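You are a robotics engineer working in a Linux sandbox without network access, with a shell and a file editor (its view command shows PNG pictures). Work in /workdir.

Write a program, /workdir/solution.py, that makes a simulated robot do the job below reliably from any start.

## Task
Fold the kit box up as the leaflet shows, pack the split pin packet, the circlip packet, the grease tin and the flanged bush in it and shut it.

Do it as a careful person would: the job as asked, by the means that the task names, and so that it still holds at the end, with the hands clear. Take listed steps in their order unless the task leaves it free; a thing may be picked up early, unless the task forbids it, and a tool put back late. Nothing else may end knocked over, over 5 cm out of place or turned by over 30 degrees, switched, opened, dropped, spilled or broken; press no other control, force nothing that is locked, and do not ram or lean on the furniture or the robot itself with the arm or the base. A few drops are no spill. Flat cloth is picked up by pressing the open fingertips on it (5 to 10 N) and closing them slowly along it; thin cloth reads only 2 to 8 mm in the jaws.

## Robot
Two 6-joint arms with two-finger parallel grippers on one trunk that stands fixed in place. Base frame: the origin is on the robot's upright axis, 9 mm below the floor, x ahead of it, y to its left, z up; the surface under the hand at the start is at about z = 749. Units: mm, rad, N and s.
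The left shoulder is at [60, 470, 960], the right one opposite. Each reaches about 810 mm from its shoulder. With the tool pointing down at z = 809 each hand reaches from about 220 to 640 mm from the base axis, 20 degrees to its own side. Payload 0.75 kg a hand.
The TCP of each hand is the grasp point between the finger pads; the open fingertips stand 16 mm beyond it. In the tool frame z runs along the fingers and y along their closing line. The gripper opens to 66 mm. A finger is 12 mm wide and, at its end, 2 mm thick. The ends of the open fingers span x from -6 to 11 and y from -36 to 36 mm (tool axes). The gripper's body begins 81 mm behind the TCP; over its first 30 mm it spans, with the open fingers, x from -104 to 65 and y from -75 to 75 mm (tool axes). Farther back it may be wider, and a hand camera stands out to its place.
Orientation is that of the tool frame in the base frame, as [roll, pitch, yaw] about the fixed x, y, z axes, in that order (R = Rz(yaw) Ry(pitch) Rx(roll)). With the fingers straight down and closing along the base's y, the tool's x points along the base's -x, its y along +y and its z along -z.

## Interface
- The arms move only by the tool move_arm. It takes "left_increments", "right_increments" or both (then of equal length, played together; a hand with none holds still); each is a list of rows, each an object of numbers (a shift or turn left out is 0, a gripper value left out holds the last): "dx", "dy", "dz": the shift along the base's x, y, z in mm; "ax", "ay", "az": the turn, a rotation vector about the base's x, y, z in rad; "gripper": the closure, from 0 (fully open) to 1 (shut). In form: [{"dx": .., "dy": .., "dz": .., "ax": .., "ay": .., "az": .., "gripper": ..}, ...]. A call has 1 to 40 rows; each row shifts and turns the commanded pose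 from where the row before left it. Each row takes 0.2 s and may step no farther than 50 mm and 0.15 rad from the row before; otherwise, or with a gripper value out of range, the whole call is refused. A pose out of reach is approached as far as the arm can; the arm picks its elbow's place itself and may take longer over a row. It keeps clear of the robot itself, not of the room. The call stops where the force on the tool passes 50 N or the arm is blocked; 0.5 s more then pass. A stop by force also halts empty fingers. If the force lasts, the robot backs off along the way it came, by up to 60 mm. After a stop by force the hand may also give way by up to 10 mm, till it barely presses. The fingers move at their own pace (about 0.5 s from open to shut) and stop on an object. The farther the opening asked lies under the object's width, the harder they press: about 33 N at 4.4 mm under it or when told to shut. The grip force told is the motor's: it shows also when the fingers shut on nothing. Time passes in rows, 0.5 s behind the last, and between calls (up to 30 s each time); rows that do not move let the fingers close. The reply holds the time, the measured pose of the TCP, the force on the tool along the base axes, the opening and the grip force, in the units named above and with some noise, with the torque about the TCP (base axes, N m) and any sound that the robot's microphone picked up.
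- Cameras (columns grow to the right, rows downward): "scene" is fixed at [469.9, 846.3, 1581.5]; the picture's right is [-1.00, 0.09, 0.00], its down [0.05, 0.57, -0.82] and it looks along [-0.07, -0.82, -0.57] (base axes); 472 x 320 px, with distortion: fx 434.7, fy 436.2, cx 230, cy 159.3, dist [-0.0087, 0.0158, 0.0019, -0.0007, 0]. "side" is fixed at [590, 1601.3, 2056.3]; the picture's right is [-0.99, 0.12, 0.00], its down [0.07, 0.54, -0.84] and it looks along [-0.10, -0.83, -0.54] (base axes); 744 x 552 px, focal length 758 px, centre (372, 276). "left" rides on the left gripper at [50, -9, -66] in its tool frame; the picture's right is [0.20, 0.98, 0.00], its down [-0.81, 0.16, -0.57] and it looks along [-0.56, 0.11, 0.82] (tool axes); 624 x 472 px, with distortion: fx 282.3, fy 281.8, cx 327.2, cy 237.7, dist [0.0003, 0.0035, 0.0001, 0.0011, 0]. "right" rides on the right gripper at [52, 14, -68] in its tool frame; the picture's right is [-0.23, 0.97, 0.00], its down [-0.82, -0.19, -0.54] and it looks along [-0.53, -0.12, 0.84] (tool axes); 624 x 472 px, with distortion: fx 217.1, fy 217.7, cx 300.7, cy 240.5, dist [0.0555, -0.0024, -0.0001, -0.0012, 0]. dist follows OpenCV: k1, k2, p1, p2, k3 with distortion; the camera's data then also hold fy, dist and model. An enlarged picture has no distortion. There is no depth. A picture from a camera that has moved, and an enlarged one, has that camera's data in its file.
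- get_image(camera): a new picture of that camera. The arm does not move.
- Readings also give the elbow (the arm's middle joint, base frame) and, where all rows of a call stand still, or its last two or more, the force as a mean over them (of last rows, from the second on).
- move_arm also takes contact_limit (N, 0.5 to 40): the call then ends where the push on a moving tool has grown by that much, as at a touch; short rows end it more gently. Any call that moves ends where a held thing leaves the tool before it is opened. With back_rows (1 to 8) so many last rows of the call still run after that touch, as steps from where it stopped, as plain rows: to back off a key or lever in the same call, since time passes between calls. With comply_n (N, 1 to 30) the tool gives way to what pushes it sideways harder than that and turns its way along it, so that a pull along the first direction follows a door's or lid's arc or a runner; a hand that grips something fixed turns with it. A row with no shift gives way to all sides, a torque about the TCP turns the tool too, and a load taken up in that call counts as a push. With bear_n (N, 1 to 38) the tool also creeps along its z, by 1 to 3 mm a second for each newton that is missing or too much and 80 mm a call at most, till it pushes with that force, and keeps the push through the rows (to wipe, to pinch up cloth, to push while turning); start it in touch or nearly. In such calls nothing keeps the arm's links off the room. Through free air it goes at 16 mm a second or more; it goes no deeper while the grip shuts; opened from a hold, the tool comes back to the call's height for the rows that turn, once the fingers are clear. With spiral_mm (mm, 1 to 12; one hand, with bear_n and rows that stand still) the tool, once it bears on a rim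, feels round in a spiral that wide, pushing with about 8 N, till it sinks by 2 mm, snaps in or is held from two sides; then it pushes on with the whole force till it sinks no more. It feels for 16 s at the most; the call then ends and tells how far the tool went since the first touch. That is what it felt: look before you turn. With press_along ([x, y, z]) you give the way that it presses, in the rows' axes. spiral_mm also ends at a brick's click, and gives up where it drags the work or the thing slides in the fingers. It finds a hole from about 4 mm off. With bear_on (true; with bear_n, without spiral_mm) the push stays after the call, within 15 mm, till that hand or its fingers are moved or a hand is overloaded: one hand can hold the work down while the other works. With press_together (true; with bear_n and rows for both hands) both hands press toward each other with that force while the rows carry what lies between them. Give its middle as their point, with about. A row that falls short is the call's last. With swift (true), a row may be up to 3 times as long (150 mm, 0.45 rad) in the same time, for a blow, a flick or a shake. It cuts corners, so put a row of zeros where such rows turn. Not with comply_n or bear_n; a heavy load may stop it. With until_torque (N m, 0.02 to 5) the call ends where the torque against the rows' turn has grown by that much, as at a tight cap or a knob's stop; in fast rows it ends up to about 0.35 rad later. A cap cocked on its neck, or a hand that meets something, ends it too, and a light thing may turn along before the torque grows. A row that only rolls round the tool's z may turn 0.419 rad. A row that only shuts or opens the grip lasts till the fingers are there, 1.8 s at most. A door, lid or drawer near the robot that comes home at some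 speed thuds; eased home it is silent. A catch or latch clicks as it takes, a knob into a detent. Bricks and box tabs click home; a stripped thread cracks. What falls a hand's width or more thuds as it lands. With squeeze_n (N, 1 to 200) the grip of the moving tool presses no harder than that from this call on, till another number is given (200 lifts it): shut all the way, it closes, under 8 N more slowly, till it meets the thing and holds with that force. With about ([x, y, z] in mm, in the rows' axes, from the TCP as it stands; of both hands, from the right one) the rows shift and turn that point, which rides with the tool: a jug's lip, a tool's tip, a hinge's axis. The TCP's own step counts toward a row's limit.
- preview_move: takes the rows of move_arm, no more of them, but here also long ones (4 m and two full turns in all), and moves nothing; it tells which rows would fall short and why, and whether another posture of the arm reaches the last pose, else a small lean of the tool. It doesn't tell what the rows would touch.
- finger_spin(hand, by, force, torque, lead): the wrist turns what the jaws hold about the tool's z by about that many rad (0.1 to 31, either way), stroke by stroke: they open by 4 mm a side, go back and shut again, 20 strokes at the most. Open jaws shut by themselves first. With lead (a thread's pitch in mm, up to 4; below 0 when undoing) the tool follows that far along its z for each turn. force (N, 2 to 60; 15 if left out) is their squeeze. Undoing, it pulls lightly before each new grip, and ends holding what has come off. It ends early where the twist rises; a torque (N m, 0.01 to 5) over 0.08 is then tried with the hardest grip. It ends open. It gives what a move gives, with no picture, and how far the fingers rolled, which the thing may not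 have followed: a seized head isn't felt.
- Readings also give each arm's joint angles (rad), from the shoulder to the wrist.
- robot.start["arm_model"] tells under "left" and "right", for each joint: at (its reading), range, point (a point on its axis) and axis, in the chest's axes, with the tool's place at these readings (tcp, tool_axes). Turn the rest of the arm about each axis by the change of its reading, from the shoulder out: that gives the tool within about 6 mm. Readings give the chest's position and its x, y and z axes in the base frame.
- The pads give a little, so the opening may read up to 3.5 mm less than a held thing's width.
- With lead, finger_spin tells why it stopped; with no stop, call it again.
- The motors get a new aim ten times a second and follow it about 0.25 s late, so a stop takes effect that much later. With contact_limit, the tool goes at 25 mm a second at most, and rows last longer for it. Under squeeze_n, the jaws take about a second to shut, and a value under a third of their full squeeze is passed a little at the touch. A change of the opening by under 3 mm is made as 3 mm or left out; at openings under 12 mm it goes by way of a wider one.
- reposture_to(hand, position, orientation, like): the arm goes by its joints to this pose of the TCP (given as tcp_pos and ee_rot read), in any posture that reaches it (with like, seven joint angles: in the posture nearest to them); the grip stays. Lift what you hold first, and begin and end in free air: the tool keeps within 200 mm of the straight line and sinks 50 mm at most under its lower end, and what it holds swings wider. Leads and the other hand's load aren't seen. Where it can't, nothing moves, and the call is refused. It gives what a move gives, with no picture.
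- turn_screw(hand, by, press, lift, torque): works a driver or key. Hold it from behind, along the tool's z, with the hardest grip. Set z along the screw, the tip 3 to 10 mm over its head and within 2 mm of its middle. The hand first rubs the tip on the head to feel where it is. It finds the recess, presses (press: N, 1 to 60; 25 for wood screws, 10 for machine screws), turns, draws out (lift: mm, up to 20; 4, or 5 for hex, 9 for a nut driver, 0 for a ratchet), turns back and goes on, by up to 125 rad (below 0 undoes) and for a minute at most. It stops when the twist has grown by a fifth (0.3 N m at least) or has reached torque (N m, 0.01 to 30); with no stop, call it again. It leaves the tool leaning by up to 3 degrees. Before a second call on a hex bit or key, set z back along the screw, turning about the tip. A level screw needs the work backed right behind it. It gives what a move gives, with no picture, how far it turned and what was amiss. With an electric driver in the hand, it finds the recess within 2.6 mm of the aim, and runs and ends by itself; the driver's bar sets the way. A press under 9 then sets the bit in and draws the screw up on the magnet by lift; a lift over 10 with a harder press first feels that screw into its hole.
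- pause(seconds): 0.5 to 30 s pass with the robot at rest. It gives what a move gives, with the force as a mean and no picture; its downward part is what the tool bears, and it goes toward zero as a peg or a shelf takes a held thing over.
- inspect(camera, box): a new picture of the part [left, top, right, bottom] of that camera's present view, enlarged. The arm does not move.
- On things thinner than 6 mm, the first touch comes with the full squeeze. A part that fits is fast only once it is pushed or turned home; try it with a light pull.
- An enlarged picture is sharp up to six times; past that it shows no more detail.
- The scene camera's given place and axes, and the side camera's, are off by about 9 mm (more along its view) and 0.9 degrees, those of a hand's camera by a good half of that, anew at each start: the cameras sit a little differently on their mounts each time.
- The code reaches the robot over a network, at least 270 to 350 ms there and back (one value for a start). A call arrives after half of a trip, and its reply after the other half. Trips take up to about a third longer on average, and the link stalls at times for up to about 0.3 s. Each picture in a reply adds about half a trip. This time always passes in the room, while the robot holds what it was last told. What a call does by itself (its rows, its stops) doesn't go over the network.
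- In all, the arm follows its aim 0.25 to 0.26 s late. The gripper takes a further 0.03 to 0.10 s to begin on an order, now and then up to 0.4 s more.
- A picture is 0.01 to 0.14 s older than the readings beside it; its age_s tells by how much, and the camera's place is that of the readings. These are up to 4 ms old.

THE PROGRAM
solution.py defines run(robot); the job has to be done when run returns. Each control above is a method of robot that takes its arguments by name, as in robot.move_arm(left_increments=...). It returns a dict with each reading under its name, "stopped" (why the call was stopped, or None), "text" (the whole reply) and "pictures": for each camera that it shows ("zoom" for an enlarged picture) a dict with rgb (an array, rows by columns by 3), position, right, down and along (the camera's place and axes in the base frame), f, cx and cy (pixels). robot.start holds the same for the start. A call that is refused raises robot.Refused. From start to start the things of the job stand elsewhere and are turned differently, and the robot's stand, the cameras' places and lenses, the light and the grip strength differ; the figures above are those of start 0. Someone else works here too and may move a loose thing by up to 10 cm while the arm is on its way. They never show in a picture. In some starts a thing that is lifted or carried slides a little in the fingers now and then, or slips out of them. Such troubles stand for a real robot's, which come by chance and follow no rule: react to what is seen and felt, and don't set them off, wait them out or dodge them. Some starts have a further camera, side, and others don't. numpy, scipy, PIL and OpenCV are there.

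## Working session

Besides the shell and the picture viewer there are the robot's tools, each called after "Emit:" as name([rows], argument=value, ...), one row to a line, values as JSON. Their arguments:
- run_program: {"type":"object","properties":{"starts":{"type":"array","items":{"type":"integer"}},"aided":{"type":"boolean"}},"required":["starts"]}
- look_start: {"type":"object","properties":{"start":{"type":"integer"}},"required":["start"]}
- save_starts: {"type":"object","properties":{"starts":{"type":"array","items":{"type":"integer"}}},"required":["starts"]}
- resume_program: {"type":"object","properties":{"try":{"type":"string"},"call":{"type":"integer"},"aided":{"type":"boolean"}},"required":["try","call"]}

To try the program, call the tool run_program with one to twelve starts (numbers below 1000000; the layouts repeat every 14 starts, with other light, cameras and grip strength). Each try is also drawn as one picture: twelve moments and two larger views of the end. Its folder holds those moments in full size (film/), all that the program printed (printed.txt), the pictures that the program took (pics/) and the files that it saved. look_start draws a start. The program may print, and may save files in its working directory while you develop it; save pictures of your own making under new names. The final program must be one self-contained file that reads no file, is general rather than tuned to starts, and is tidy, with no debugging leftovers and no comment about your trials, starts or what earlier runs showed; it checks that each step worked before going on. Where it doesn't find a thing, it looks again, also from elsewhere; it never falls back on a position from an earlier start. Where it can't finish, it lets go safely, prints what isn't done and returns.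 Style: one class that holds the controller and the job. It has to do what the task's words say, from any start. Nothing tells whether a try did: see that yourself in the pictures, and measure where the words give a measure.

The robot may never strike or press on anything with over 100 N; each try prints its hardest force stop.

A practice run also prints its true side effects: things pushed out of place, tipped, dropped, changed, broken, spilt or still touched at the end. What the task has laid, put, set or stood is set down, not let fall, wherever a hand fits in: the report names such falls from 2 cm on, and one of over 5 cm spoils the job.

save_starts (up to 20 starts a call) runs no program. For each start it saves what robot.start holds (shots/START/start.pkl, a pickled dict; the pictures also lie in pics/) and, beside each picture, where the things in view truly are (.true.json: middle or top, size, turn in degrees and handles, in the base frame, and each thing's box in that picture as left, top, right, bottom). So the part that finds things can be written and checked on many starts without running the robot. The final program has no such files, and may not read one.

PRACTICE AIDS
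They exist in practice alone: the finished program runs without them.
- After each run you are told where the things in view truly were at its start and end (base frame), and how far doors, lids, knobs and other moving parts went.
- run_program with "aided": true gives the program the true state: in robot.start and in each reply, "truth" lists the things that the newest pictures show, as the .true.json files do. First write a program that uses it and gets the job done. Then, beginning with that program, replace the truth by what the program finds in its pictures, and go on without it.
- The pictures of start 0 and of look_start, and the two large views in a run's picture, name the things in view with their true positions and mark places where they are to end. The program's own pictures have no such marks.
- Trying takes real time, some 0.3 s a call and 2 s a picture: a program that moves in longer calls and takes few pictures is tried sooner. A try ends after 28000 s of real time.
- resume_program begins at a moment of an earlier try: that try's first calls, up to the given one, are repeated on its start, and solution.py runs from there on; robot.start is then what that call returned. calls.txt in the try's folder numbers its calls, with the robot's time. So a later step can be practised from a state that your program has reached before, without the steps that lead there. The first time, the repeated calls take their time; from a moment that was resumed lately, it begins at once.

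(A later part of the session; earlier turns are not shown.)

```bash
cd /workdir; sed -n 1,440p dev/job.py
```

```text
from see import *

RIGHT, LEFT = 'right', 'left'
LENGTH = {'side': 49.2, 'wing': 40.8, 'flap': 40.1, 'inner': 47.1}
FRONT = ('front', 'top', 'inner')
NOTHING = np.zeros((0, 3))
HOOK = 36
SLOTS = (0, 32), (0, -23), (-54, 5), (54, 5)


def ray(angle):
    return np.array([np.cos(rad(angle)), 0, np.sin(rad(angle))])


def held(point, lean=0, flip=1, slant=0):
    """Fingertips at a point, closing along x, leaning toward x and slanting toward y (degrees)."""
    return pose(ry(rad(lean)) @ rx(rad(-slant)) @ np.c_[flip * EY, flip * EX, -EZ], point)


def raised(tip, height):
    return pose(place=(0, 0, height)) @ tip


def backed(tip, way):
    return tip @ pose(place=(0, 0, -way))


def ranked(*choices):
    """All combinations of the choices, each a dict of value and cost, the cheapest first."""
    return sorted(((sum(c[v] for c, v in zip(choices, values)), values) for values in itertools.product(*choices)),
                  key=lambda entry: entry[0])


def costs(values, rate=0, best=0):
    return {value: rate * abs(value - best) if rate else 0 for value in values}


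FLIPS = costs((1, -1))


class Job(See):
    things = np.zeros((0, 3))
    spare = 18

    def crease(self, name, along=0, fold=None):
        """A frame on a crease: x runs out over the flat panel, z stands on its parent's inner face."""
        parent, point, axis, _ = PANELS[name]
        out = np.cross(EZ, axis)
        return (self.box @ self.frames({**self.fold, **(fold or {})})[parent]
                @ pose(np.c_[out, -axis, EZ], np.r_[point, CARD / 2] + along * np.abs(axis)))

    def pointing(self, hand, place, lean, swivel, roll):
        """The tool's axes when it leans toward its own shoulder, or `swivel` degrees off that way."""
        bearing = np.arctan2(*(self.shoulder[hand] - place)[1::-1]) + rad(swivel)
        return rz(bearing) @ ry(rad(lean)) @ rz(rad(roll - swivel)) @ rx(np.pi)

    # ------------------------------------------------------------------ room

    def arm_cloud(self, hand, q=None, width=None):
        _, points, tool = self.chain(hand, (self.goal[hand] if q is None else q) + self.zero[hand])
        finger = FINGER + (self.width[hand] if width is None else width) / 2 * EY
        return np.concatenate([put(tool, np.r_[SHELL, finger, finger * [1, -1, 1]]),
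                               *(spot + BALL for spot in np.linspace(points[2], points[3], 8))])

    def card_cloud(self, without=(), fold=None):
        frames = self.frames({**self.fold, **(fold or {})})
        cloud = np.concatenate([
            put(frames[name], lattice([*zip(np.min(panel[3], 0), np.max(panel[3], 0)), (1.5, 1.5)], 12))
            for name, panel in PANELS.items() if name not in without])
        return put(self.box, cloud[cloud[:, 2] > 9])

    def room(self, hand, q, width, rigid, card):
        """What an arm's posture has to spare, in about mm, and what limits it."""
        rooms = dict(limits=60 * min(*(q - LOW), *(HIGH - q)) - 2, wrist=60 * (q[4] - .15))
        if min(rooms.values()) > -1:
            _, points, tool = self.chain(hand, q + self.zero[hand])
            finger = FINGER + width / 2 * EY
            shell = put(tool, np.concatenate([SHELL, finger, finger * [1, -1, 1]]))
            height = shell[:, 2] - self.box[2, 3]
            rooms.update(platform=np.maximum(shell[:, 0] - 185, shell[:, 2] - 845).min(),
                         bench=min(2 * (height[:len(SHELL)].min() - 3), 10 * (height.min() + 4)))
        rooms = {name: min(value, 4 * value) for name, value in rooms.items()}
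        for name, cloud, margin in (('thing', rigid, 8), ('card', card, -3)):
            if len(cloud) and min(rooms.values()) > -4:
                way = unit(points[3] - points[2])
                along = np.clip((cloud - points[2]) @ way, 0, FOREARM)
                gap = norm(cloud - points[2] - along[:, None] * way, axis=1).min() - 34
                local = (cloud - tool[:3, 3]) @ tool[:3, :3]
                local = local[(np.abs(local - (-19, 0, -105)) < (115, 105, 150)).all(1)]
                if len(local):
                    outside = np.maximum(BLOCKS[:, None, :, 0] - local, local - BLOCKS[:, None, :, 1])
                    local[:, 1] = np.abs(local[:, 1]) - width / 2
                    gap = min(gap, (norm(np.maximum(outside, 0), axis=2) + np.minimum(outside.max(2), 0)).min(),
                              (local @ FINGER_FACES[:, :3].T + FINGER_FACES[:, 3]).max(1).min())
                rooms[name] = gap - margin
        return min((value, name) for name, value in rooms.items())

    def postures(self, hand, tips, q=None):
        for tip in tips:
            q = self.joints_for(hand, tip, q)
            yield q

    def choose(self, hand, path, options, width=OPEN, rigid=None, card=(), need=-4):
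        """The option whose path has the most room for its cost."""
        rigid = np.r_[self.things, self.arm_cloud(OTHER[hand]) if rigid is None else rigid]
        best, found = -np.inf, None
        why = {}
        for cost, option in options:
            least = (18, '')
            if least[0] - cost <= best:
                break
            for q in self.postures(hand, path(*option)):
                least = min(least, self.room(hand, q, width, rigid, card))
                if least[0] <= max(best + cost, need):
                    why[least[1]] = why.get(least[1], 0) + 1
                    break
            else:
                best, found, note = least[0] - cost, option, least
        if found is None:
            raise RuntimeError(f'the {hand} hand has no room {why}')
        self.note('choose', hand[0], found, note[1], round(note[0]))
        self.spare = min(self.spare, note[0])
        return found

    def reach(self, hand, tip, width, height=40):
        """Goes up, across and down to a fingertip pose, clear of everything."""
        rigid, card = np.r_[self.things, self.arm_cloud(OTHER[hand])], self.card_cloud()
        here, last = self.wanted(hand), self.joints_for(hand, tip, None)
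        best, tips, rigid = -np.inf, None, np.r_[rigid, card]
        for cost, (level, detour) in ranked(costs((70, 100, 140, 190, 250), .017), costs((0, .5, 1), 4)):
            if 12 - cost <= best:
                break
            level += self.box[2, 3]
            up, over = raised(here, max(level - here[2, 3], 0)), raised(tip, max(level - tip[2, 3], height))
            a, b = self.joints_for(hand, up, self.goal[hand]), self.joints_for(hand, over, last)
            shares = np.linspace(0, 1, 13)[:, None]
            across = a + shares * (b - a) + 4 * detour * shares * (1 - shares) * (self.parked(hand) - (a + b) / 2)
            least = min(12, *(self.room(hand, q, OPEN, rigid, ())[0] for q in across))
            if least > -5 and least - cost > best:
                best, tips = least - cost, [up] + [self.tip_at(hand, q) for q in across[1:]]
        if tips is None:
            raise RuntimeError(f'the {hand} hand has no free way')
        self.move(hand, *tips, speed=170, push=(0, 0, 0), width=(self.width[hand], width))
        self.move(hand, tip, speed=70)
        self.settle(hand)

    def parked(self, hand):
        return np.array([.3 * HANDS[hand] - .25 * (hand == 'left'), -.2, 1.85, 0, 1.45, 0])

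    def away(self, hand):
        self.reach(hand, self.tip_at(hand, self.parked(hand)), self.width[hand], 0)

    def lift(self, hand, height=60):
        self.move(hand, raised(self.wanted(hand), 4), speed=20, push=(0, 0, 0), free=False)
        self.move(hand, raised(self.wanted(hand), height))

    def swept(self, hand, tips, width):
        return np.concatenate([self.arm_cloud(hand, q, width) for q in self.postures(hand, tips)])

    def stand(self, hand, spots, width, rigid=None, card=None):
        """Where the fingertips can stand on the flat card; open, they stand level."""
        def path(spot, lean, swivel, roll):
            place = put(self.box, (*spot, CARD))
            axes = self.pointing(hand, place, lean, swivel, roll + swivel)
            tip = pose(axes, place + (5 * abs(axes[2, 0]) + 2 * abs(axes[2, 1])) * EZ)
            return [tip, raised(tip, 35), raised(tip, 70)]
        options = ranked(spots, costs((0, 15, 25, 35, 45, 55), .1), costs(range(-90, 91, 30), .02),
                         costs((0, 180) if width else (-135, -90, -45, 0, 45, 90, 135), .01))
        return path(*self.choose(hand, path, options, width, rigid, self.card_cloud() if card is None else card))[0]

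    def press(self, hand, tip, width, force=14):
        self.reach(hand, raised(tip, 6), width)
        self.move(hand, tip, speed=15, push=(0, 0, -force))

    def shift(self, target):
        spots = {(x, y): norm((x, y - 40)) / 20 for x in (-40, 0, 40) for y in (0, 40, 95, 150)}
        tip = self.stand(RIGHT, spots, OPEN)
        end = target @ inv(self.box) @ tip
        self.press(RIGHT, tip, OPEN)
        way = unit(end[:3, 3] - tip[:3, 3])
        self.move(RIGHT, push=4 * way - 14 * EZ)
        self.move(RIGHT, end, speed=30)
        self.tell('dragged', RIGHT)
        self.move(RIGHT, pose(place=(self.tip(RIGHT) - end)[:3, 3] * [1, 1, 0]) @ end, speed=30, push=-14 * EZ)
        self.lift(RIGHT)
        self.look(place=target)

    # ------------------------------------------------------------------ flat panels

    def prise(self, name, length, alongs, foot=None, top=36):
        """Raises a flat panel by its edge: one finger stands on its parent, the other draws the edge in."""
        foot = length - 58 if foot is None else foot

        def span(lean, width, flip, along, slant):
            low = CARD / 2 + 5 * abs(np.sin(rad(slant))) * np.cos(rad(lean)) + 2 * np.sin(rad(max(lean, 0)))
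            return self.crease(name, along) @ held(np.array([foot, 0, low]) + width / 2 * ray(lean), -lean, flip, slant)

        def path(*way):
            return [span(lean, length - foot + foot * lean / 90, *way) for lean in np.linspace(0, top, 6)]
        way = self.choose(RIGHT, path, ranked(FLIPS, alongs, costs(range(-20, 21, 10), .2)), card=self.card_cloud([name]))
        down, tips = span(-2.2, length - foot, *way), path(*way)
        self.squeeze = 200
        self.reach(RIGHT, raised(down, 5), OPEN)
        self.move(RIGHT, down, speed=10, push=-12 * EZ)
        self.tell('down', RIGHT)
        self.move(RIGHT, width=length - foot - 2)
        self.move(RIGHT, push=-24 * EZ)
        self.tell('caught', RIGHT)
        for self.squeeze, part in ((11, tips[1:3]), (8, tips[3:])):
            self.move(RIGHT, *part, speed=20, push=-26 * EZ - 4 * self.crease(name)[:3, 0], width=length)
            self.tell('prised', RIGHT)
        self.move(RIGHT, push=-8 * EZ)
        self.move(RIGHT, tips[-1], span(top, OPEN - 2, *way), speed=7, width=(length - foot / 2, OPEN), push=-3 * EZ)
        self.move(RIGHT, *[span(lean, OPEN - 2, *way) for lean in np.linspace(top, 20, 4)[1:]], speed=30)
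        self.move(RIGHT, raised(self.wanted(RIGHT), 8), speed=20, push=(0, 0, 0))
        self.move(RIGHT, raised(span(0, OPEN, *way), 50))
        self.look({'top': 8, 'inner': 9} if name == 'top' else {name: 22})

    def bend(self, name, length, final, alongs, then=()):
        """Takes a half raised panel by its faces and turns it about its crease."""
        angle = self.fold[name]
        depth = min(17, length * np.sin(rad(angle)) - 3)

        def closing(now, flip, along, slant, lean):
            skew = rad(90 - now - lean)
            width = depth * np.tan(skew) + CARD / np.cos(skew)
            point = length * ray(now) - depth * ray(90 - lean) - (width / 2 - 1) * ray(-lean)
            return self.crease(name, along) @ held(point, lean, flip, slant), width

        def turning(fold, flip, along, slant):
            return self.crease(name, along, fold) @ held((length - depth) * ray(fold[name]), 90 - fold[name], flip, slant)

        def path(*way):
            folds = [{name: now} for now in np.linspace(90 - way[3], final, 7)] + list(then)
            return [closing(angle, *way)[0]] + [turning(fold, *way[:3]) for fold in folds]
        way = self.choose(RIGHT, path, ranked(FLIPS, alongs, costs(range(-30, 31, 10), .2), costs((10, 5, 0), .2, 10)), 20)
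        tips, widths = zip(*[closing(now, *way) for now in np.linspace(angle, 90 - way[3], 6)])
        self.squeeze = 30
        self.reach(RIGHT, tips[0], min(widths[0] + 20, OPEN))
        self.move(RIGHT, width=0, free=False)
        self.move(RIGHT, *tips[:2], speed=8, free=False)
        self.move(RIGHT, *tips[2:], speed=15, free=False)
        self.tell('pinched', RIGHT)
        self.move(RIGHT, *path(*way)[2:8], speed=20, free=False)
        self.tell('bent', RIGHT)
        return way[:3], length - depth

    def let_back(self, name, way, radius, start):
        flip, along, slant = way
        self.move(RIGHT, *[self.crease(name, along) @ held(radius * ray(now), 90 - now, flip, slant)
                           for now in np.linspace(start, 80, 5)[1:]], speed=25, free=False)
        self.move(RIGHT, width=30, free=False)
        self.move(RIGHT, backed(self.wanted(RIGHT), 45))
        self.look({name: 80})

    def fold_side(self, name):
        alongs = costs((-45, -20, 0, 20, 45), .05)
        if self.fold[name] < 15:
            self.prise(name, 49.2, alongs)
        if self.fold[name] >= 15:
            way, radius = self.bend(name, 49.2, 138, alongs)
            self.wait(8)
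            self.let_back(name, way, radius, 138)

    # ------------------------------------------------------------------ one hand holds, one pushes

    def pressing(self, hand):
        return self.push[hand][2] < -5

    def clear(self, hand):
        if self.pressing(hand):
            self.lift(hand)
        if np.abs(self.goal[hand] - self.parked(hand)).max() > .05:
            self.away(hand)

    def team_up(self, hand, path, options, width, spots, moving, folds, stance=0, later=NOTHING):
        """Chooses a way for one hand, and sets the other on the card where it is out of that way."""
        holder, card = OTHER[hand], self.card_cloud(moving)
        sweep = np.concatenate([self.card_cloud(fold=fold) for fold in folds])
        if self.pressing(holder) and self.room(holder, self.goal[holder], stance, (), sweep)[0] > 0:
            try:
                return self.choose(hand, path, options, width, None, card, 5)
            except RuntimeError as error:
                self.note(error)
        spare, plans = self.spare, []
        while len(plans) < 4 and all(plan[0] < 8 for plan in plans):
            self.spare, way = 18, None
            try:
                way = self.choose(hand, path, options, width, later, card)
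                stand = self.stand(holder, spots, stance, self.swept(hand, path(*way), width), sweep)
                plans.append((self.spare, way, stand))
            except RuntimeError:
                plans += [(-np.inf, None, None)] * 2
            options = [option for option in options if option[1] != way]
        least, way, stand = max(plans, key=lambda plan: plan[0])
        self.spare = min(spare, least)
        if way is None:
            raise RuntimeError('the hands have no room')
        self.clear(hand)
        if self.pressing(holder):
            self.lift(holder)
        self.press(holder, stand, stance, 30 if stance else 14)
        return way

    def fold_ear(self, name):
        side, start = ('side', name[1]), self.fold[name]
        folds = [{name: angle, side: np.interp(angle, (0, 90), (min(self.fold[side] + 6, 87), 84))}
                 for angle in np.linspace(start, 138, 9)]

        def path(flip, radius, slant):
            tips = [self.crease(name, 4 * name[1], fold) @ pose(ry(-rad(fold[name]))) for fold in folds]
            up = np.sign(tips[0][2, 1])
            grip = pose(rz(up * rad(slant)) @ np.c_[flip * up * EX, flip * EZ, -up * EY], radius * EX)
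            tips = [tip @ grip for tip in tips]
            return [raised(tips[0], 50)] + tips + [raised(tips[5], 50)]
        corner = self.crease(name)[:3, 3]
        spots = {(x, y): max(0, 220 - norm(put(self.box, (x, y, 0)) - corner)) / 40
                 for x in (-80, -40, 0, 40, 80) for y in (-160, -100, -40, 30)}
        options = ranked(FLIPS, costs((40, 32), .3, 40), costs((0, 10, 20, 30), .12))
        tips = path(*self.team_up(RIGHT, path, options, 20, spots, [name, side], folds[::2]))[1:-1]
        self.squeeze = 30
        self.reach(RIGHT, tips[0], 40)
        self.move(RIGHT, width=0, free=False)
        self.tell('ear', RIGHT)
        self.move(RIGHT, *tips[1:], speed=35, free=False)
        self.tell('ear', RIGHT)
        self.wait(4)
        self.move(RIGHT, *tips[-2:4:-1], speed=35, free=False)
        self.move(RIGHT, width=30, free=False)
        self.move(RIGHT, raised(self.wanted(RIGHT), 50))
        self.look({name: 80})

    def shove(self, points, stages, spots, stance, later=NOTHING):
        """The left hand's lower fingertip follows points over the front crease; the right hand holds."""
        def path(along, first, more, slant):
            leans = np.interp([point[0] for point in points], (points[-1][0], points[1][0]), (first + more, first))
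            tips = [self.crease('front', along) @ held(point - OPEN / 2 * ray(-lean), lean, 1, slant)
                    for point, lean in zip(points, leans)]
            return [raised(tips[0], 50), *tips]
        options = ranked(costs((-80, -60), .1, -80), costs(range(30, 56, 5), .2, 40), costs((0, 10, 20), .1), costs(range(-40, 21, 10), .15))
        options = [option for option in options if sum(option[1][1:3]) <= 60]
        folds = [dict(zip(FRONT, stage)) for stage in stages]
        tips = path(*self.team_up(LEFT, path, options, OPEN, spots, FRONT, folds, stance, later))[1:]
        self.reach(LEFT, tips[0], OPEN)
        return tips

    def crease_top(self):
        hinge = 49.2 * EX
        points = [hinge + point for point in ((68, 0, 4), (45, 0, 4), (29, 0, 6), 29 * ray(34), 30 * ray(56), 32 * ray(78))]
        tips = self.shove(points, [(0, 50, 20), (0, 90, 20)], {(x, y): abs(x) / 20 for x in (0, 15) for y in (-88, -94)}, 32)
        self.move(LEFT, *tips[1:3], speed=30, free=False)
        self.tell('under', LEFT)
        self.move(LEFT, *tips[3:], speed=20, push=[6 * self.crease('front')[:3, :3] @ ray(a) for a in (124, 146, 168)])
        self.tell('top', LEFT)
        self.snap('t', at=(0, -80, 30))
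        self.move(LEFT, tips[-2], pose(place=-15 * self.box[:3, 1]) @ tips[-3], speed=30, push=(0, 0, 0), free=False)
        self.lift(RIGHT)
        self.look({'top': 27, 'inner': 12})

    def push_front(self):
        start = np.array([self.fold[name] for name in FRONT])
        stages = np.array([start, start + (6, 17, 5)] + [(front, top, 1.5 * start[2] + 6) for front, top in (
            (20, 58), (38, 60), (56, 61), (72, 62), (88, 64), (90, 78))])
        points = [49.2 * ray(a) + 7 * ray(b) + np.interp(a, (0, 86), (20, 26)) * ray(c) - 2 * ray(c + 90)
                  for a, b, c in stages.cumsum(1)]
        spots = {(x, y): abs(x + 20) / 40 + y / 5 for x in (-50, -20, 20, 50) for y in (10, 25, 40)}
        hook = self.hooking(88, self.swept(LEFT, [self.crease('front', -70) @ held((-40, 0, 80), 30, 1, -10)], OPEN))
        tips = self.shove([points[0] + 40 * EX] + points, stages[::2], spots, OPEN, self.swept(RIGHT, hook, HOOK))
        pushes = [force * self.crease('front')[:3, :3] @ ray(stage[0] + 135) for force, stage in zip((0, 2, *[3.5] * 6), stages)]
        self.move(LEFT, *tips[1:4], speed=25, push=pushes[:3])
        self.tell('front', LEFT)
        self.move(LEFT, *tips[4:], speed=30, push=pushes[3:])
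        self.tell('front', LEFT)

    def lean_on(self, spots, overhang, skew, rigid=None):
        """The pose in which the back of the left hand's shut fingers lies on a wall's top edge."""
        def path(spot, lean, swivel, roll):
            place = put(self.box, spot)
            axes = self.pointing(LEFT, place, lean, swivel, roll + swivel)
            ahead = unit(axes[:, 2] * [1, 1, 0])
            tip = pose(axes, place + overhang * ahead + (2 - overhang * np.tan(rad(67.4 - lean))) * EZ)
            return [tip, raised(tip, 40)]
        options = []
        for cost, option in ranked(spots, costs(range(40, 61, 5), .2, 43), costs(range(-60, 61, 10), .05), costs((90, -90))):
            inward = -np.sign(option[0][0]) * EX if abs(option[0][0]) > 95 else EY
            square = unit(path(*option)[0][:2, 2]) @ (self.box[:3, :3] @ inward)[:2]
            if square > np.cos(rad(skew)):
                options.append((cost + 5 * (1 - square), option))
        return path(*self.choose(LEFT, path, sorted(options), 0, rigid))[0]

    def hooking(self, front, rigid=None):
        """The right hand's way down over the front wall, which takes the inner wall along."""
        outside = (49.2 * ray(front))[0] + 7 - HOOK / 2

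        def path(flip, along, slant, twist):
            return [self.crease('front', along) @ pose(rz(rad(twist))) @ held((x, 0, z), lean, flip, slant) for x, z, lean in (
                (outside, 62, -11), (outside, 40, -11), (3 - HOOK / 2, 13, -11), (-5, 11, -11), (-7, 11, -1))]
        options = ranked(FLIPS, costs((40, 55, 70), .1, 55), costs((-10, 0, 10, 20), .2), costs((0, 8, -8), .4))
        options = [option for option in options if option[1][1] + option[1][2] <= 80]
        return path(*self.choose(RIGHT, path, options, HOOK, rigid))

    def hook(self):
        self.lift(RIGHT)
        self.look({'front': 88, 'top': 70, 'inner': 22})
        tips = self.hooking(self.fold['front'])
        self.squeeze = 200
        self.reach(RIGHT, raised(tips[0], 10), HOOK)
        self.move(RIGHT, *tips[:3], speed=15, push=[(0, 0, -8), (0, 0, -8), (0, 0, -3)])
        self.tell('hook', RIGHT)
        self.move(LEFT, backed(raised(self.wanted(LEFT), 15), 50), push=(0, 0, 0))
        self.move(RIGHT, tips[3], speed=20, width=0, push=(0, 0, -1))
        self.tell('hook', RIGHT)
        self.move(RIGHT, tips[4], speed=20)
        self.squeeze = 6
        self.move(RIGHT)
        self.look({'front': 90, 'top': 72, 'inner': 107, ('front ear', 1): 90, ('front ear', -1): 90})
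        ridge = self.lean_on({(x, -63.5, 54): abs(x + 55) / 10 for x in (-70, -55)}, 15, 50)
        self.press(LEFT, ridge, 0, 12)
        for force in (18, 24, 30):
            self.move(LEFT, push=-force * EZ)
            self.tell('ridge', LEFT)
            if 'click' in self.now['text']:
                break
        self.lift(LEFT)
        self.move(RIGHT, width=30, push=(0, 0, 0), free=False)
        self.move(RIGHT, backed(self.wanted(RIGHT), 60))
        self.move(LEFT, raised(ridge, 6), speed=60)
        self.move(LEFT, ridge, speed=10, push=-32 * EZ)
        self.tell('ridge', LEFT)
        self.lift(LEFT)
        self.look({'front': 90, 'top': 86, 'inner': 94})

    def carry(self, target):
        """Slides the box to a new place by one of its walls."""
        def path(name, along, flip, slant):
            angle = self.fold[name]
            grip = inv(self.box) @ self.crease(name, along) @ held(28 * ray(angle) - 3.5 * (name == 'front') * EX, 90 - angle, flip, slant)
            tips = [blend(self.box, target, share) @ grip for share in np.linspace(0, 1, 5)]
            return [raised(tips[0], 50), *tips, raised(tips[-1], 50)]
        walls = {name: 0 for name in (('side', 1), ('side', -1), 'front') if self.fold[name] > 60}
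```

```bash
cd /workdir; sed -n 440,860p dev/job.py
```

```text
        walls = {name: 0 for name in (('side', 1), ('side', -1), 'front') if self.fold[name] > 60}
        options = ranked(walls, costs((-40, 0, 40), .02), FLIPS, costs(range(-30, 31, 15), .1))
        tips = path(*self.choose(RIGHT, path, options, 30, card=self.card_cloud([*walls, *FRONT, ('front ear', 1), ('front ear', -1)])))
        self.squeeze = 20
        self.reach(RIGHT, tips[1], 36)
        self.move(RIGHT, width=0, free=False)
        self.move(RIGHT, *tips[2:-1], speed=50, free=False)
        self.tell('carried', RIGHT)
        self.move(RIGHT, width=36, free=False)
        self.move(RIGHT, tips[-1])
        self.look(place=target)

    def hold_wall(self):
        if not self.pressing(LEFT):
            self.clear(RIGHT)
            self.press(LEFT, self.lean_on({(-100, y, 50.7): abs(y - 20) / 8 for y in (-20, 0, 20)}, 15, 68), 0, 20)

    def fold_wing(self, name):
        alongs = costs((0, 14, 28), .1, 14)
        self.clear(LEFT)
        if self.fold[name] < 17:
            self.prise(name, 40.8, alongs)
        if self.fold[name] >= 17:
            self.flatten(name, *self.bend(name, 40.8, 138, alongs))

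    def flatten(self, name, way, radius):
        flip, along, slant = way

        def stages(*rows):
            return [self.crease(name, along) @ held(radius * ray(angle) - (width - 3) / 2 * ray(-lean), lean, flip, slant)
                    for angle, lean, width in rows], [row[2] for row in rows]
        tips, widths = stages((140, -40, 12), (140, -20, 22), (140, 8, 34))
        self.move(RIGHT, *tips, speed=20, width=widths, free=False)
        self.move(RIGHT, *stages((150, 8, 34), (165, 8, 34))[0], speed=20, push=-10 * EZ)
        self.tell('flat', RIGHT)
        self.wait(2)
        tips, widths = stages((150, 8, 40), (120, 8, OPEN), (90, 8, OPEN), (50, 8, OPEN))
        self.move(RIGHT, *tips, speed=25, width=widths, push=(0, 0, 0))
        self.move(RIGHT, raised(tips[-1], 50))
        self.look({name: 97})

    def raise_back(self):
        alongs = costs((-50, -25, 0, 25, 50), .03)
        self.hold_wall()
        if self.fold['flap'] < 17:
            self.prise('flap', 40.1, alongs)
        if self.fold['flap'] < 17:
            return
        stages = ((0, 0, 60), (12, 8, 48), (30, 12, 44), (50, 13, 42), (70, 14, 42), (89, 18, 42))
        (flip, along, slant), radius = self.bend('flap', 40.1, 98, alongs, [dict(zip(('back', 'lid', 'flap'), stage)) for stage in stages])
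        tips = [self.crease('flap', along, {'back': back, 'lid': lid}) @ held(radius * ray(flap), 90 - flap, flip, slant)
                for back, lid, flap in stages]
        pulls = [force * self.crease('back')[:3, :3] @ ray(stage[0] + 30) for force, stage in zip((3, 4, 3, 1, 0, 0), stages)]
        self.move(RIGHT, *tips[:3], speed=40, push=pulls[:3])
        self.tell('back', RIGHT)
        self.move(RIGHT, *tips[3:], speed=45, push=pulls[3:], free=False)
        self.tell('back', RIGHT)
        self.wait(3)
        self.move(RIGHT, *tips[-2:1:-1], speed=50, free=False)
        self.move(RIGHT, width=30, free=False)
        self.move(RIGHT, backed(self.wanted(RIGHT), 45))
        self.lift(LEFT)
        self.look({'back': 38, 'lid': 5, 'flap': 46})

    def lower_lid(self):
        start = np.array([self.fold['back'], self.fold['lid']])
        stages = [*np.linspace(start, (82, 18), 5), (89, 27), (89, 40), (89, 54)]

        def path(along, rake, lean, roll):
            tips, hinge = [], self.crease('back', along)
            for back, total in np.cumsum(stages, 1):
                tilt, normal = np.interp(total, (45, 100), (rake, 0)), ray(total - 90)
                point = 133.5 * ray(total) + 15 * ray(-tilt) - 25 * ray(90 - tilt)
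                point += max(1.5 + 5 * normal[0] - point @ normal, 0) * normal
                tips.append(pose(turn(rad(tilt) * hinge[:3, 1]) @ self.pointing(RIGHT, hinge[:3, 3], lean, 0, roll),
                                 put(hinge, 49.2 * ray(back) + point)))
            return [pose(place=25 * hinge[:3, 0]) @ tips[0], *tips]
        options = ranked(costs((60, 75), .1, 75), costs((30, 20), .4, 30), costs((0, 10, 20), .2, 10), costs(range(-135, 136, 45), .01))
        guide = self.lean_on({(x, -63, 53): abs(x + 55) / 10 for x in (-65, -55)}, 10, 35, self.things)
        tips = path(*self.choose(RIGHT, path, options, 0, self.swept(LEFT, [guide], 0)))
        self.reach(RIGHT, tips[0], 0)
        self.press(LEFT, guide, 0, 12)
        self.mark('behind')
        for a, b in ((1, 6), (6, 9)):
            self.move(RIGHT, *tips[a:b], speed=40, push=-self.box[:3, 1])
            self.tell('lid', RIGHT)
        self.move(LEFT, push=(0, 0, 0), free=False)
        self.move(LEFT, raised(self.wanted(LEFT), 10), backed(raised(self.wanted(LEFT), 10), 60), speed=40)
        self.look({'back': 89, 'lid': 50, 'flap': 38, ('back ear', 1): 90, ('back ear', -1): 90})

    def tuck(self, most=108):
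        lid, flap, width = self.fold['lid'], self.fold['flap'], 50
        stages = [(lid, flap - 25), (lid + 2, flap + 10), (59, 80), (63, 96), (67, most), (72, most - 2), (78, most - 6)]

        def path(along, lean, slant):
            points = [49.2 * ray(a) + 133.5 * ray(b) + 24 * ray(c) + 2.5 * ray(c - 90)
                      for a, b, c in np.cumsum([(90, *stage) for stage in stages], 1)]
            return [self.crease('back', along) @ held(point + width / 2 * ray(lean), -lean, -1, slant) for point in points]
        options = ranked(costs((-60, -40, -20), .05), costs(range(30, 61, 5), .2, 45), costs(range(-30, 31, 10), .1))
        way = self.choose(LEFT, path, options, width)
        tips = path(*way)
        self.reach(LEFT, tips[0], width, 15)
        self.move(LEFT, tips[1], speed=20, push=-1.5 * EZ)
        self.tell('took', LEFT)
        self.lift(RIGHT, 30)
        self.tell('took', LEFT)
        self.look()

        def behind(flip, twist):
            rake = 8
            tip = self.crease('back', way[0]) @ pose(rz(np.pi / 2 + rad(twist)), (13, 0, -1)) @ held((0, 0, 0), 0, flip, -rake)
            return [tip, raised(tip, 60)]
        stop = behind(*self.choose(RIGHT, behind, ranked(FLIPS, costs((0,)))))[0]
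        self.reach(RIGHT, pose(place=14 * self.box[:3, 1] + 6 * EZ) @ stop, OPEN)
        self.move(RIGHT, raised(stop, 6), speed=20, free=False)
        self.move(RIGHT, stop, speed=15, push=-20 * EZ)
        self.tell('stop', RIGHT)
        self.look()
        self.snap('c', at=(0, 0, 50), r=150)
        self.mark('stop')
        tips = path(*way)
        for tip, force in zip(tips[2:], (3, 5, 6, 6, 5)):
            self.move(LEFT, tip, speed=20, push=force * self.crease('back')[:3, :3] @ ray(-25))
            self.tell('tuck', LEFT)
        self.snap('c', at=(0, 0, 50), r=150)
        self.move(LEFT, backed(tips[-1], 15), speed=20, push=(0, 0, 0), free=False)
        self.tell('tuck', LEFT)
        self.move(LEFT, backed(tips[-1], 80))
        self.fold.update(lid=79, flap=97)
        self.away(LEFT)
        self.mark('tucked')
        self.move(RIGHT, pose(place=14 * self.box[:3, 1] + 6 * EZ) @ stop, speed=20, push=(0, 0, 0), free=False)
        self.look()

    def press_lid(self):
        def path(lean, roll):
            places = [put(self.box, (20, -48, z)) for z in (100, 52)]
            return [pose(self.pointing(RIGHT, place, lean, 0, roll), place) for place in places]
        tips = path(*self.choose(RIGHT, path, ranked(costs((0, 10, 20), .2), costs(range(-135, 136, 45), .01)), 0))
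        self.reach(RIGHT, tips[0], 0)
        self.move(RIGHT, tips[1], speed=25, push=-6 * EZ)
        self.tell('shut', RIGHT)
        self.wait(5)
        self.lift(RIGHT, 120)
        self.look({'back': 89, 'lid': 91, 'flap': 86})

    def start_front(self):
        if 54 * self.fold['top'] + 47 * self.fold['inner'] < 520:
            self.clear(LEFT)
            self.prise('top', 54.1, costs((-85, -25, 0, 25, 85), .02), -6, 48)
        if 54 * self.fold['top'] + 47 * self.fold['inner'] >= 520:
            self.crease_top()

    def fold_front(self):
        self.push_front()
        self.hook()

    def shut(self):
        self.clear(LEFT)
        self.lower_lid()
        self.tuck()
        self.press_lid()

    # ------------------------------------------------------------------ where the box is to lie

    def rehearse(self, action, box):
        """The least room that the hands would have in an action with the box at this place."""
        double = copy.copy(self)
        double.dry, double.spare, double.box, double.fold = True, 18, box, dict(self.fold)
        double.goal, double.width = {hand: self.parked(hand) for hand in HANDS}, dict(self.width)
        double.push = dict.fromkeys(HANDS, np.zeros(3))
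        try:
            action(double)
        except RuntimeError as error:
            self.why = str(error)
            return -np.inf
        return double.spare

    def margins(self, boxes, points):
        """For points of the box at several places: their distances from all that bounds the work."""
        spots = np.einsum('nij,kj->nki', boxes[:, :3, :3], points) + boxes[:, None, :3, 3]
        margins = {hand: -norm((spots - self.shoulder[hand])[..., :2], axis=2) for hand in HANDS}
        for name, frame, half in (('tray', self.tray, TRAY[:2] + 4), ('leaflet', self.leaflet @ pose(place=150 * EY), (210, 150))):
            outside = np.abs(put(inv(frame), spots)[..., :2]) - half
            margins[name] = norm(np.maximum(outside, 0), axis=2) + np.minimum(outside.max(2), 0)
        return dict(margins, platform=spots[..., 0], edge=put(inv(self.edge), spots)[..., 1])

    def shortfall(self, boxes, wishes):
        return sum(np.maximum(limit - self.margins(boxes, np.array([(x, y, 0)]))[kind][:, 0], 0) ** 2
                   for kind, x, y, limit in wishes) ** .5

    def crowding(self, boxes, gap):
        frames = self.frames(self.fold)
        points = np.concatenate([put(frames[name], np.linspace((*a, 0), (*b, 0), int(norm(np.subtract(a, b)) / 40) + 1, False))
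                                 for name, (*_, ring) in PANELS.items() for a, b in zip(ring, ring[1:] + ring[:1])])
        margins = self.margins(boxes, points)
        worst = np.max([gap - margins['tray'], gap - margins['leaflet'], -40 - margins['edge'],
                        (170 - margins['platform']) * (points[:, 2] > 15)], axis=(0, 2))
        return np.maximum(worst, 0)

    def best_place(self, steps):
        """Where the box should lie for the first of these steps, and if it can be, for the next ones too."""
        action, wishes = steps[0][1:3]
        best = self.rehearse(action, self.box) + 2 - self.shortfall(self.box[None], wishes)[0] / 8, self.box
        self.tried = [round(max(best[0], -99))]
        if best[0] > 6:
            return self.box
        boxes = np.array([pose(rz(rad(yaw)), (x, y, self.box[2, 3])) for x in range(230, 460, 12)
                          for y in range(-380, 0, 12) for yaw in range(-170, -84, 5)])
        cost = self.shortfall(boxes, wishes) + self.apart(boxes, self.box) / 25
        cost += sum(.25 * .75 ** k * np.minimum(self.shortfall(boxes, step[2]), 40) for k, step in enumerate(steps[1:5]))
        boxes, cost = boxes[cost < cost.min() + 90], cost[cost < cost.min() + 90]
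        cost += 2 * self.crowding(boxes, 15)
        boxes, cost = boxes[cost.argsort()[:400]], np.sort(cost)[:400]
        cost += np.max([self.crowding(np.array([blend(self.box, box, share) for box in boxes]), 0) for share in (.3, .6)], 0)
        least = cost.min()
        for _ in range(6):
            box, loss = boxes[cost.argmin()], (cost.min() - least) / 5
            if best[0] > 6 - loss:
                break
            room = self.rehearse(action, box)
            self.tried.append((round(cost.min()), round(max(room, -99))))
            best = max(best, (min(room, 8) - loss, box), key=lambda entry: entry[0])
            cost[self.apart(boxes, box) < 26] = np.inf
        return best[1]

    @staticmethod
    def apart(boxes, box):
        return norm((boxes - box)[..., :2, 3], axis=-1) + 150 * norm((boxes - box)[..., :2, 0], axis=-1)

    def relocate(self, target):
        for _ in range(4):
            if self.apart(self.box, target) < 12:
                return
            self.note('move to', target[:2, 3], round(deg(heading(target))), self.tried)
            self.clear(LEFT)
            (self.carry if max(self.fold['side', side] for side in (1, -1)) > 60 else self.shift)(target)

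    def map_things(self, tray=True):
        """The points that the hands keep clear of."""
        self.things = put(self.leaflet, [LEAFLET * [x, up, up] for x in np.linspace(-1, 1, 19) for up in np.linspace(0, 1, 14)])
        if tray:
            filled = np.r_[border(TRAY, 10)[0] + TRAY[2] * EZ, lattice([(-84, 84), (-102, 102), (22, 22)], 21)]
            self.things = np.r_[self.things, put(self.tray, filled)]

    def survey(self):
        shots = [self.shoot(hand) for hand in HANDS]
        self.park(LEFT)
        self.find_blank()
        shots += self.calibrate()
        self.take_stock(shots)

    def take_stock(self, shots):
        for shot in shots:
            shot['pose'] = self.tip_at(shot['name'], shot['q']) @ inv(TIP) @ self.mount[shot['name']]
        self.leaflet, self.tray = self.find_leaflet(shots), self.find_tray(shots, self.box[:3, 3], 550)
        if self.leaflet is None or self.tray is None:
            raise RuntimeError('the tray or the leaflet is not to be seen')
        if self.tray[:3, 0] @ self.box[:3, 0] < 0:
            self.tray = self.tray @ pose(rz(np.pi))
        self.edge = pose(rz(heading(self.box + self.tray + self.leaflet)), put(self.box, (0, -178, 0)))
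        self.parts, self.packed = [], {}
        self.map_things()

    # ------------------------------------------------------------------ packing

    def on_tray(self, shot):
        return self.find_parts(shot, raised(self.tray, TRAY_FLOOR), lambda grid: (np.abs(grid) < TRAY + 2).all(2))

    def hover(self, hand, place, distance):
        def path(lean, roll):
            return [backed(pose(self.pointing(hand, place, lean, 0, roll), place), distance)]
        self.clear(OTHER[hand])
        options = ranked(costs(range(0, 41, 5), .2), costs(range(-90, 91, 45), .02))
        self.reach(hand, path(*self.choose(hand, path, options))[0], OPEN, 0)
        return self.shoot(hand)

    def scan(self):
        place = self.tray[:3, 3]
        shot = self.hover(min(HANDS, key=lambda hand: norm(place - self.shoulder[hand])), place, 270)
        self.log('scan', [shot])
        tray = self.find_tray([shot], place, 300)
        self.tray = self.tray if tray is None else tray
        self.parts = sorted(self.on_tray(shot), key=lambda part: (not part['round'], -part['sides'][1]))
        self.note('scan', round(self.share, 2), [(part['frame'][:2, 3].round(), part['sides'].round(), part['round']) for part in self.parts])

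    @staticmethod
    def part_cloud(part):
        ring = border(part['sides'] / 2, 4)[0]
        return put(part['frame'], (unit(ring) * part['sides'][1] / 2 if part['round'] else ring) + PART_HEIGHT * EZ)

    def ferry(self, part, slot, hands):
        """The hand, and its poses, that best take a part from where it lies to its place in the box."""
        width = min(part['sides'][0] + 12, OPEN)
        others = [self.part_cloud(other) for other in [*self.parts[1:], *self.packed.values()]]
        card, plans, spare = np.concatenate([self.card_cloud(), *others]), [], self.spare

        def take(twist, tilt, lean):
            tip = part['frame'] @ pose(rz(rad(twist))) @ held((0, 0, 6), tilt, 1, lean)
            ends = put(inv(self.tray) @ tip, lattice([(-6, 6), (-width / 2, width / 2), (0, 0)], 99))
            return raised(tip, 5 * (-11 < (np.abs(ends) - TRAY)[:, :2].max() < 20))

        def leave(twist, tilt, lean):
            return self.box @ pose(rz(rad(twist)), (*SLOTS[slot], CARD)) @ held((0, 0, 7), tilt, 1, lean)
        for hand in hands:
            self.spare, rigid = 18, self.arm_cloud(OTHER[hand], self.parked(OTHER[hand]))
            twists = {twist: (take(twist, 0, 0) - part['frame'])[2, 3] for twist in range(0, 360, 30 if part['round'] else 180)}
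            try:
                first = self.choose(hand, lambda *way: [take(*way), backed(take(*way), 90), raised(take(*way), 70)],
                                    ranked(twists, costs((0, -5, 5, -10, 10), .6), costs(range(-40, 41, 5), .2)), width, rigid, card)
                turns = (0, -15, 15, -30, 30, -45, 45) if part['round'] else (0, -6, 6)
                options = ranked({half + twist: abs(twist) / turns[-1] for half in (0, 180) for twist in turns},
                                 costs((0, -5, 5, -10, 10), .5, first[1]), costs(range(first[2] - 20, first[2] + 21, 5), .3, first[2]))
                last = self.choose(hand, lambda *way: [leave(*way), raised(leave(*way), 70)], options, width - 6, rigid, card)
            except RuntimeError:
                continue
            hanging = leave(*last) @ inv(take(*first)) @ part['frame']
            low = put(hanging, border(part['sides'] / 2, 10)[0])[:, 2].min() - self.box[2, 3] - CARD
            plans.append((self.spare - abs(first[2]) / 5 - abs(first[1]) / 2, self.spare, hand, take(*first), raised(leave(*last), -low), width))
        if not plans:
            raise RuntimeError('no hand can take the part to the box')
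        _, least, *plan = max(plans, key=lambda plan: plan[0])
        self.spare = min(spare, least)
        return plan

    def pack(self):
        part = self.parts[0]
        slot = min((k for k in range(len(SLOTS)) if k not in self.packed), key=lambda k: (k < 2) != part['round'])
        self.map_things(tray=False)
        hand, take, leave, width = self.ferry(part, slot, HANDS)
        if self.dry:
            return
        self.clear(OTHER[hand])
        self.squeeze = 12 if part['round'] else 6
        self.reach(hand, backed(take, 90), OPEN, 0)
        shot = self.shoot(hand)
        self.log('near', [shot])
        near = [seen for seen in self.on_tray(shot) if seen['whole'] and norm((seen['frame'] - part['frame'])[:3, 3]) < 15]
        if not near:
            self.parts = []
            raise RuntimeError('the part is not where it was')
        part = dict(near[0], round=part['round'], frame=pose(part['frame'][:3, :3], near[0]['frame'][:3, 3]) if part['round'] else near[0]['frame'])
        self.note('part', part['frame'][:2, 3], part['sides'])
        hand, take, leave, width = self.ferry(part, slot, [hand])
        self.reach(hand, raised(take, 25), width, 0)
        self.move(hand, take, speed=30, free=False)
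        self.move(hand, width=0, free=False)
        self.wait(1)
        self.tell('grip', hand)
        if self.holds(hand):
            self.move(hand, raised(take, 30), speed=50)
            self.reach(hand, raised(leave, 22), 0)
        if not self.holds(hand):
            self.parts = []
            raise RuntimeError('the part is not in the fingers')
        grip = self.now[hand + '_gripper_width']
        self.move(hand, leave, speed=20, push=-2 * EZ)
        self.tell('laid', hand)
        self.move(hand, width=grip + 8, push=(0, 0, 0), free=False)
        self.move(hand, raised(leave, 70), speed=60)
        self.log('laid', [self.shoot(hand)])
        self.packed[slot] = dict(part, frame=self.box @ pose(place=(*SLOTS[slot], CARD)))
        self.parts.pop(0)

    # ------------------------------------------------------------------ the whole job

    def let_go(self):
        for hand in HANDS:
            for way in (backed(raised(self.tip(hand), 25), 35), raised(self.tip(hand), 50)):
                try:
                    self.move(hand, self.tip(hand), push=(0, 0, 0), width=min(self.now[hand + '_gripper_width'] + 15, OPEN), free=False)
                    self.move(hand, way, speed=40)
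                    break
                except (RuntimeError, self.robot.Refused) as error:
                    print(f'letting go: {error}')

    def achieve(self, steps):
        name, action, _, done = steps[0]
        for _ in range(4):
            if done():
                break
            try:
                if action is type(self).pack and not self.parts:
                    self.scan()
                self.relocate(self.best_place(steps))
                action(self)
            except (RuntimeError, self.robot.Refused) as error:
                print(f'{name}: {error}')
                self.let_go()
                self.look()
            self.map_things()
        return done()

    def steps(self):
        """The job: for each step its name, its action, where it wants the box, and its check."""
        def panel(name, action, angle, *wishes):
            return (f"fold the {'right' if name[1] > 0 else 'left'} {name[0]}", lambda job: action(job, name), wishes,
                    lambda: self.fold[name] > angle)
        kind = type(self)
        return [
            panel(('side', 1), kind.fold_side, 68, ('platform', 150, 10, 225), (RIGHT, 0, 0, -460)),
            panel(('side', -1), kind.fold_side, 68, (RIGHT, -150, 0, -565), ('tray', -150, 0, 40), ('platform', 0, 0, 280)),
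            panel(('back ear', 1), kind.fold_ear, 62, ('platform', 110, 68, 280), ('platform', -80, -100, 280), (LEFT, -80, -100, -650)),
            panel(('back ear', -1), kind.fold_ear, 62, (RIGHT, -110, 68, -530), ('platform', -80, -100, 290), (LEFT, -80, -100, -650)),
            panel(('front ear', 1), kind.fold_ear, 62, ('platform', 110, -68, 272), (LEFT, -80, -100, -670)),
            panel(('front ear', -1), kind.fold_ear, 62, (RIGHT, -110, -68, -530), ('platform', -40, -160, 280), (LEFT, -80, -160, -650)),
            ('crease the front wall', kind.start_front,
             [('platform', -25, -175, 270), (RIGHT, 0, -175, -565), ('edge', 0, -175, 0), (LEFT, -80, -120, -700), ('platform', -80, -200, 260)],
             lambda: self.fold['top'] > 18),
            ('lock the front wall', kind.fold_front,
             [('platform', 60, -70, 290), (LEFT, -80, -40, -715), ('platform', -80, -200, 260), (RIGHT, 40, -70, -540)],
             lambda: self.fold['front'] > 80 and self.fold['top'] + self.fold['inner'] > 168),
            panel(('wing', 1), kind.fold_wing, 90, ('platform', 138, 200, 260), (RIGHT, 0, 200, -440), ('leaflet', 138, 200, 70)),
            panel(('wing', -1), kind.fold_wing, 90, (RIGHT, -138, 200, -560), ('tray', -138, 200, 40), ('leaflet', -138, 200, 70)),
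            ('raise the back wall', kind.raise_back,
             [(RIGHT, 0, 294, -560), ('leaflet', 0, 294, 70), (LEFT, -100, 0, -690), (LEFT, -400, 0, -740)],
             lambda: self.fold['back'] + self.fold['lid'] > 33),
            *[(f'pack part {count} of 4', kind.pack, [(LEFT, 0, 0, -670)] * (norm(self.tray[:2, 3] - self.shoulder[RIGHT][:2]) > 640).item(),
               lambda count=count: len(self.packed) >= count) for count in (1, 2, 3, 4)],
            ('shut the lid', kind.shut, [(LEFT, -55, -63, -680), ('platform', -55, -180, 230), (RIGHT, 0, 200, -520)],
             lambda: self.fold['back'] + self.fold['lid'] > 174)]
```

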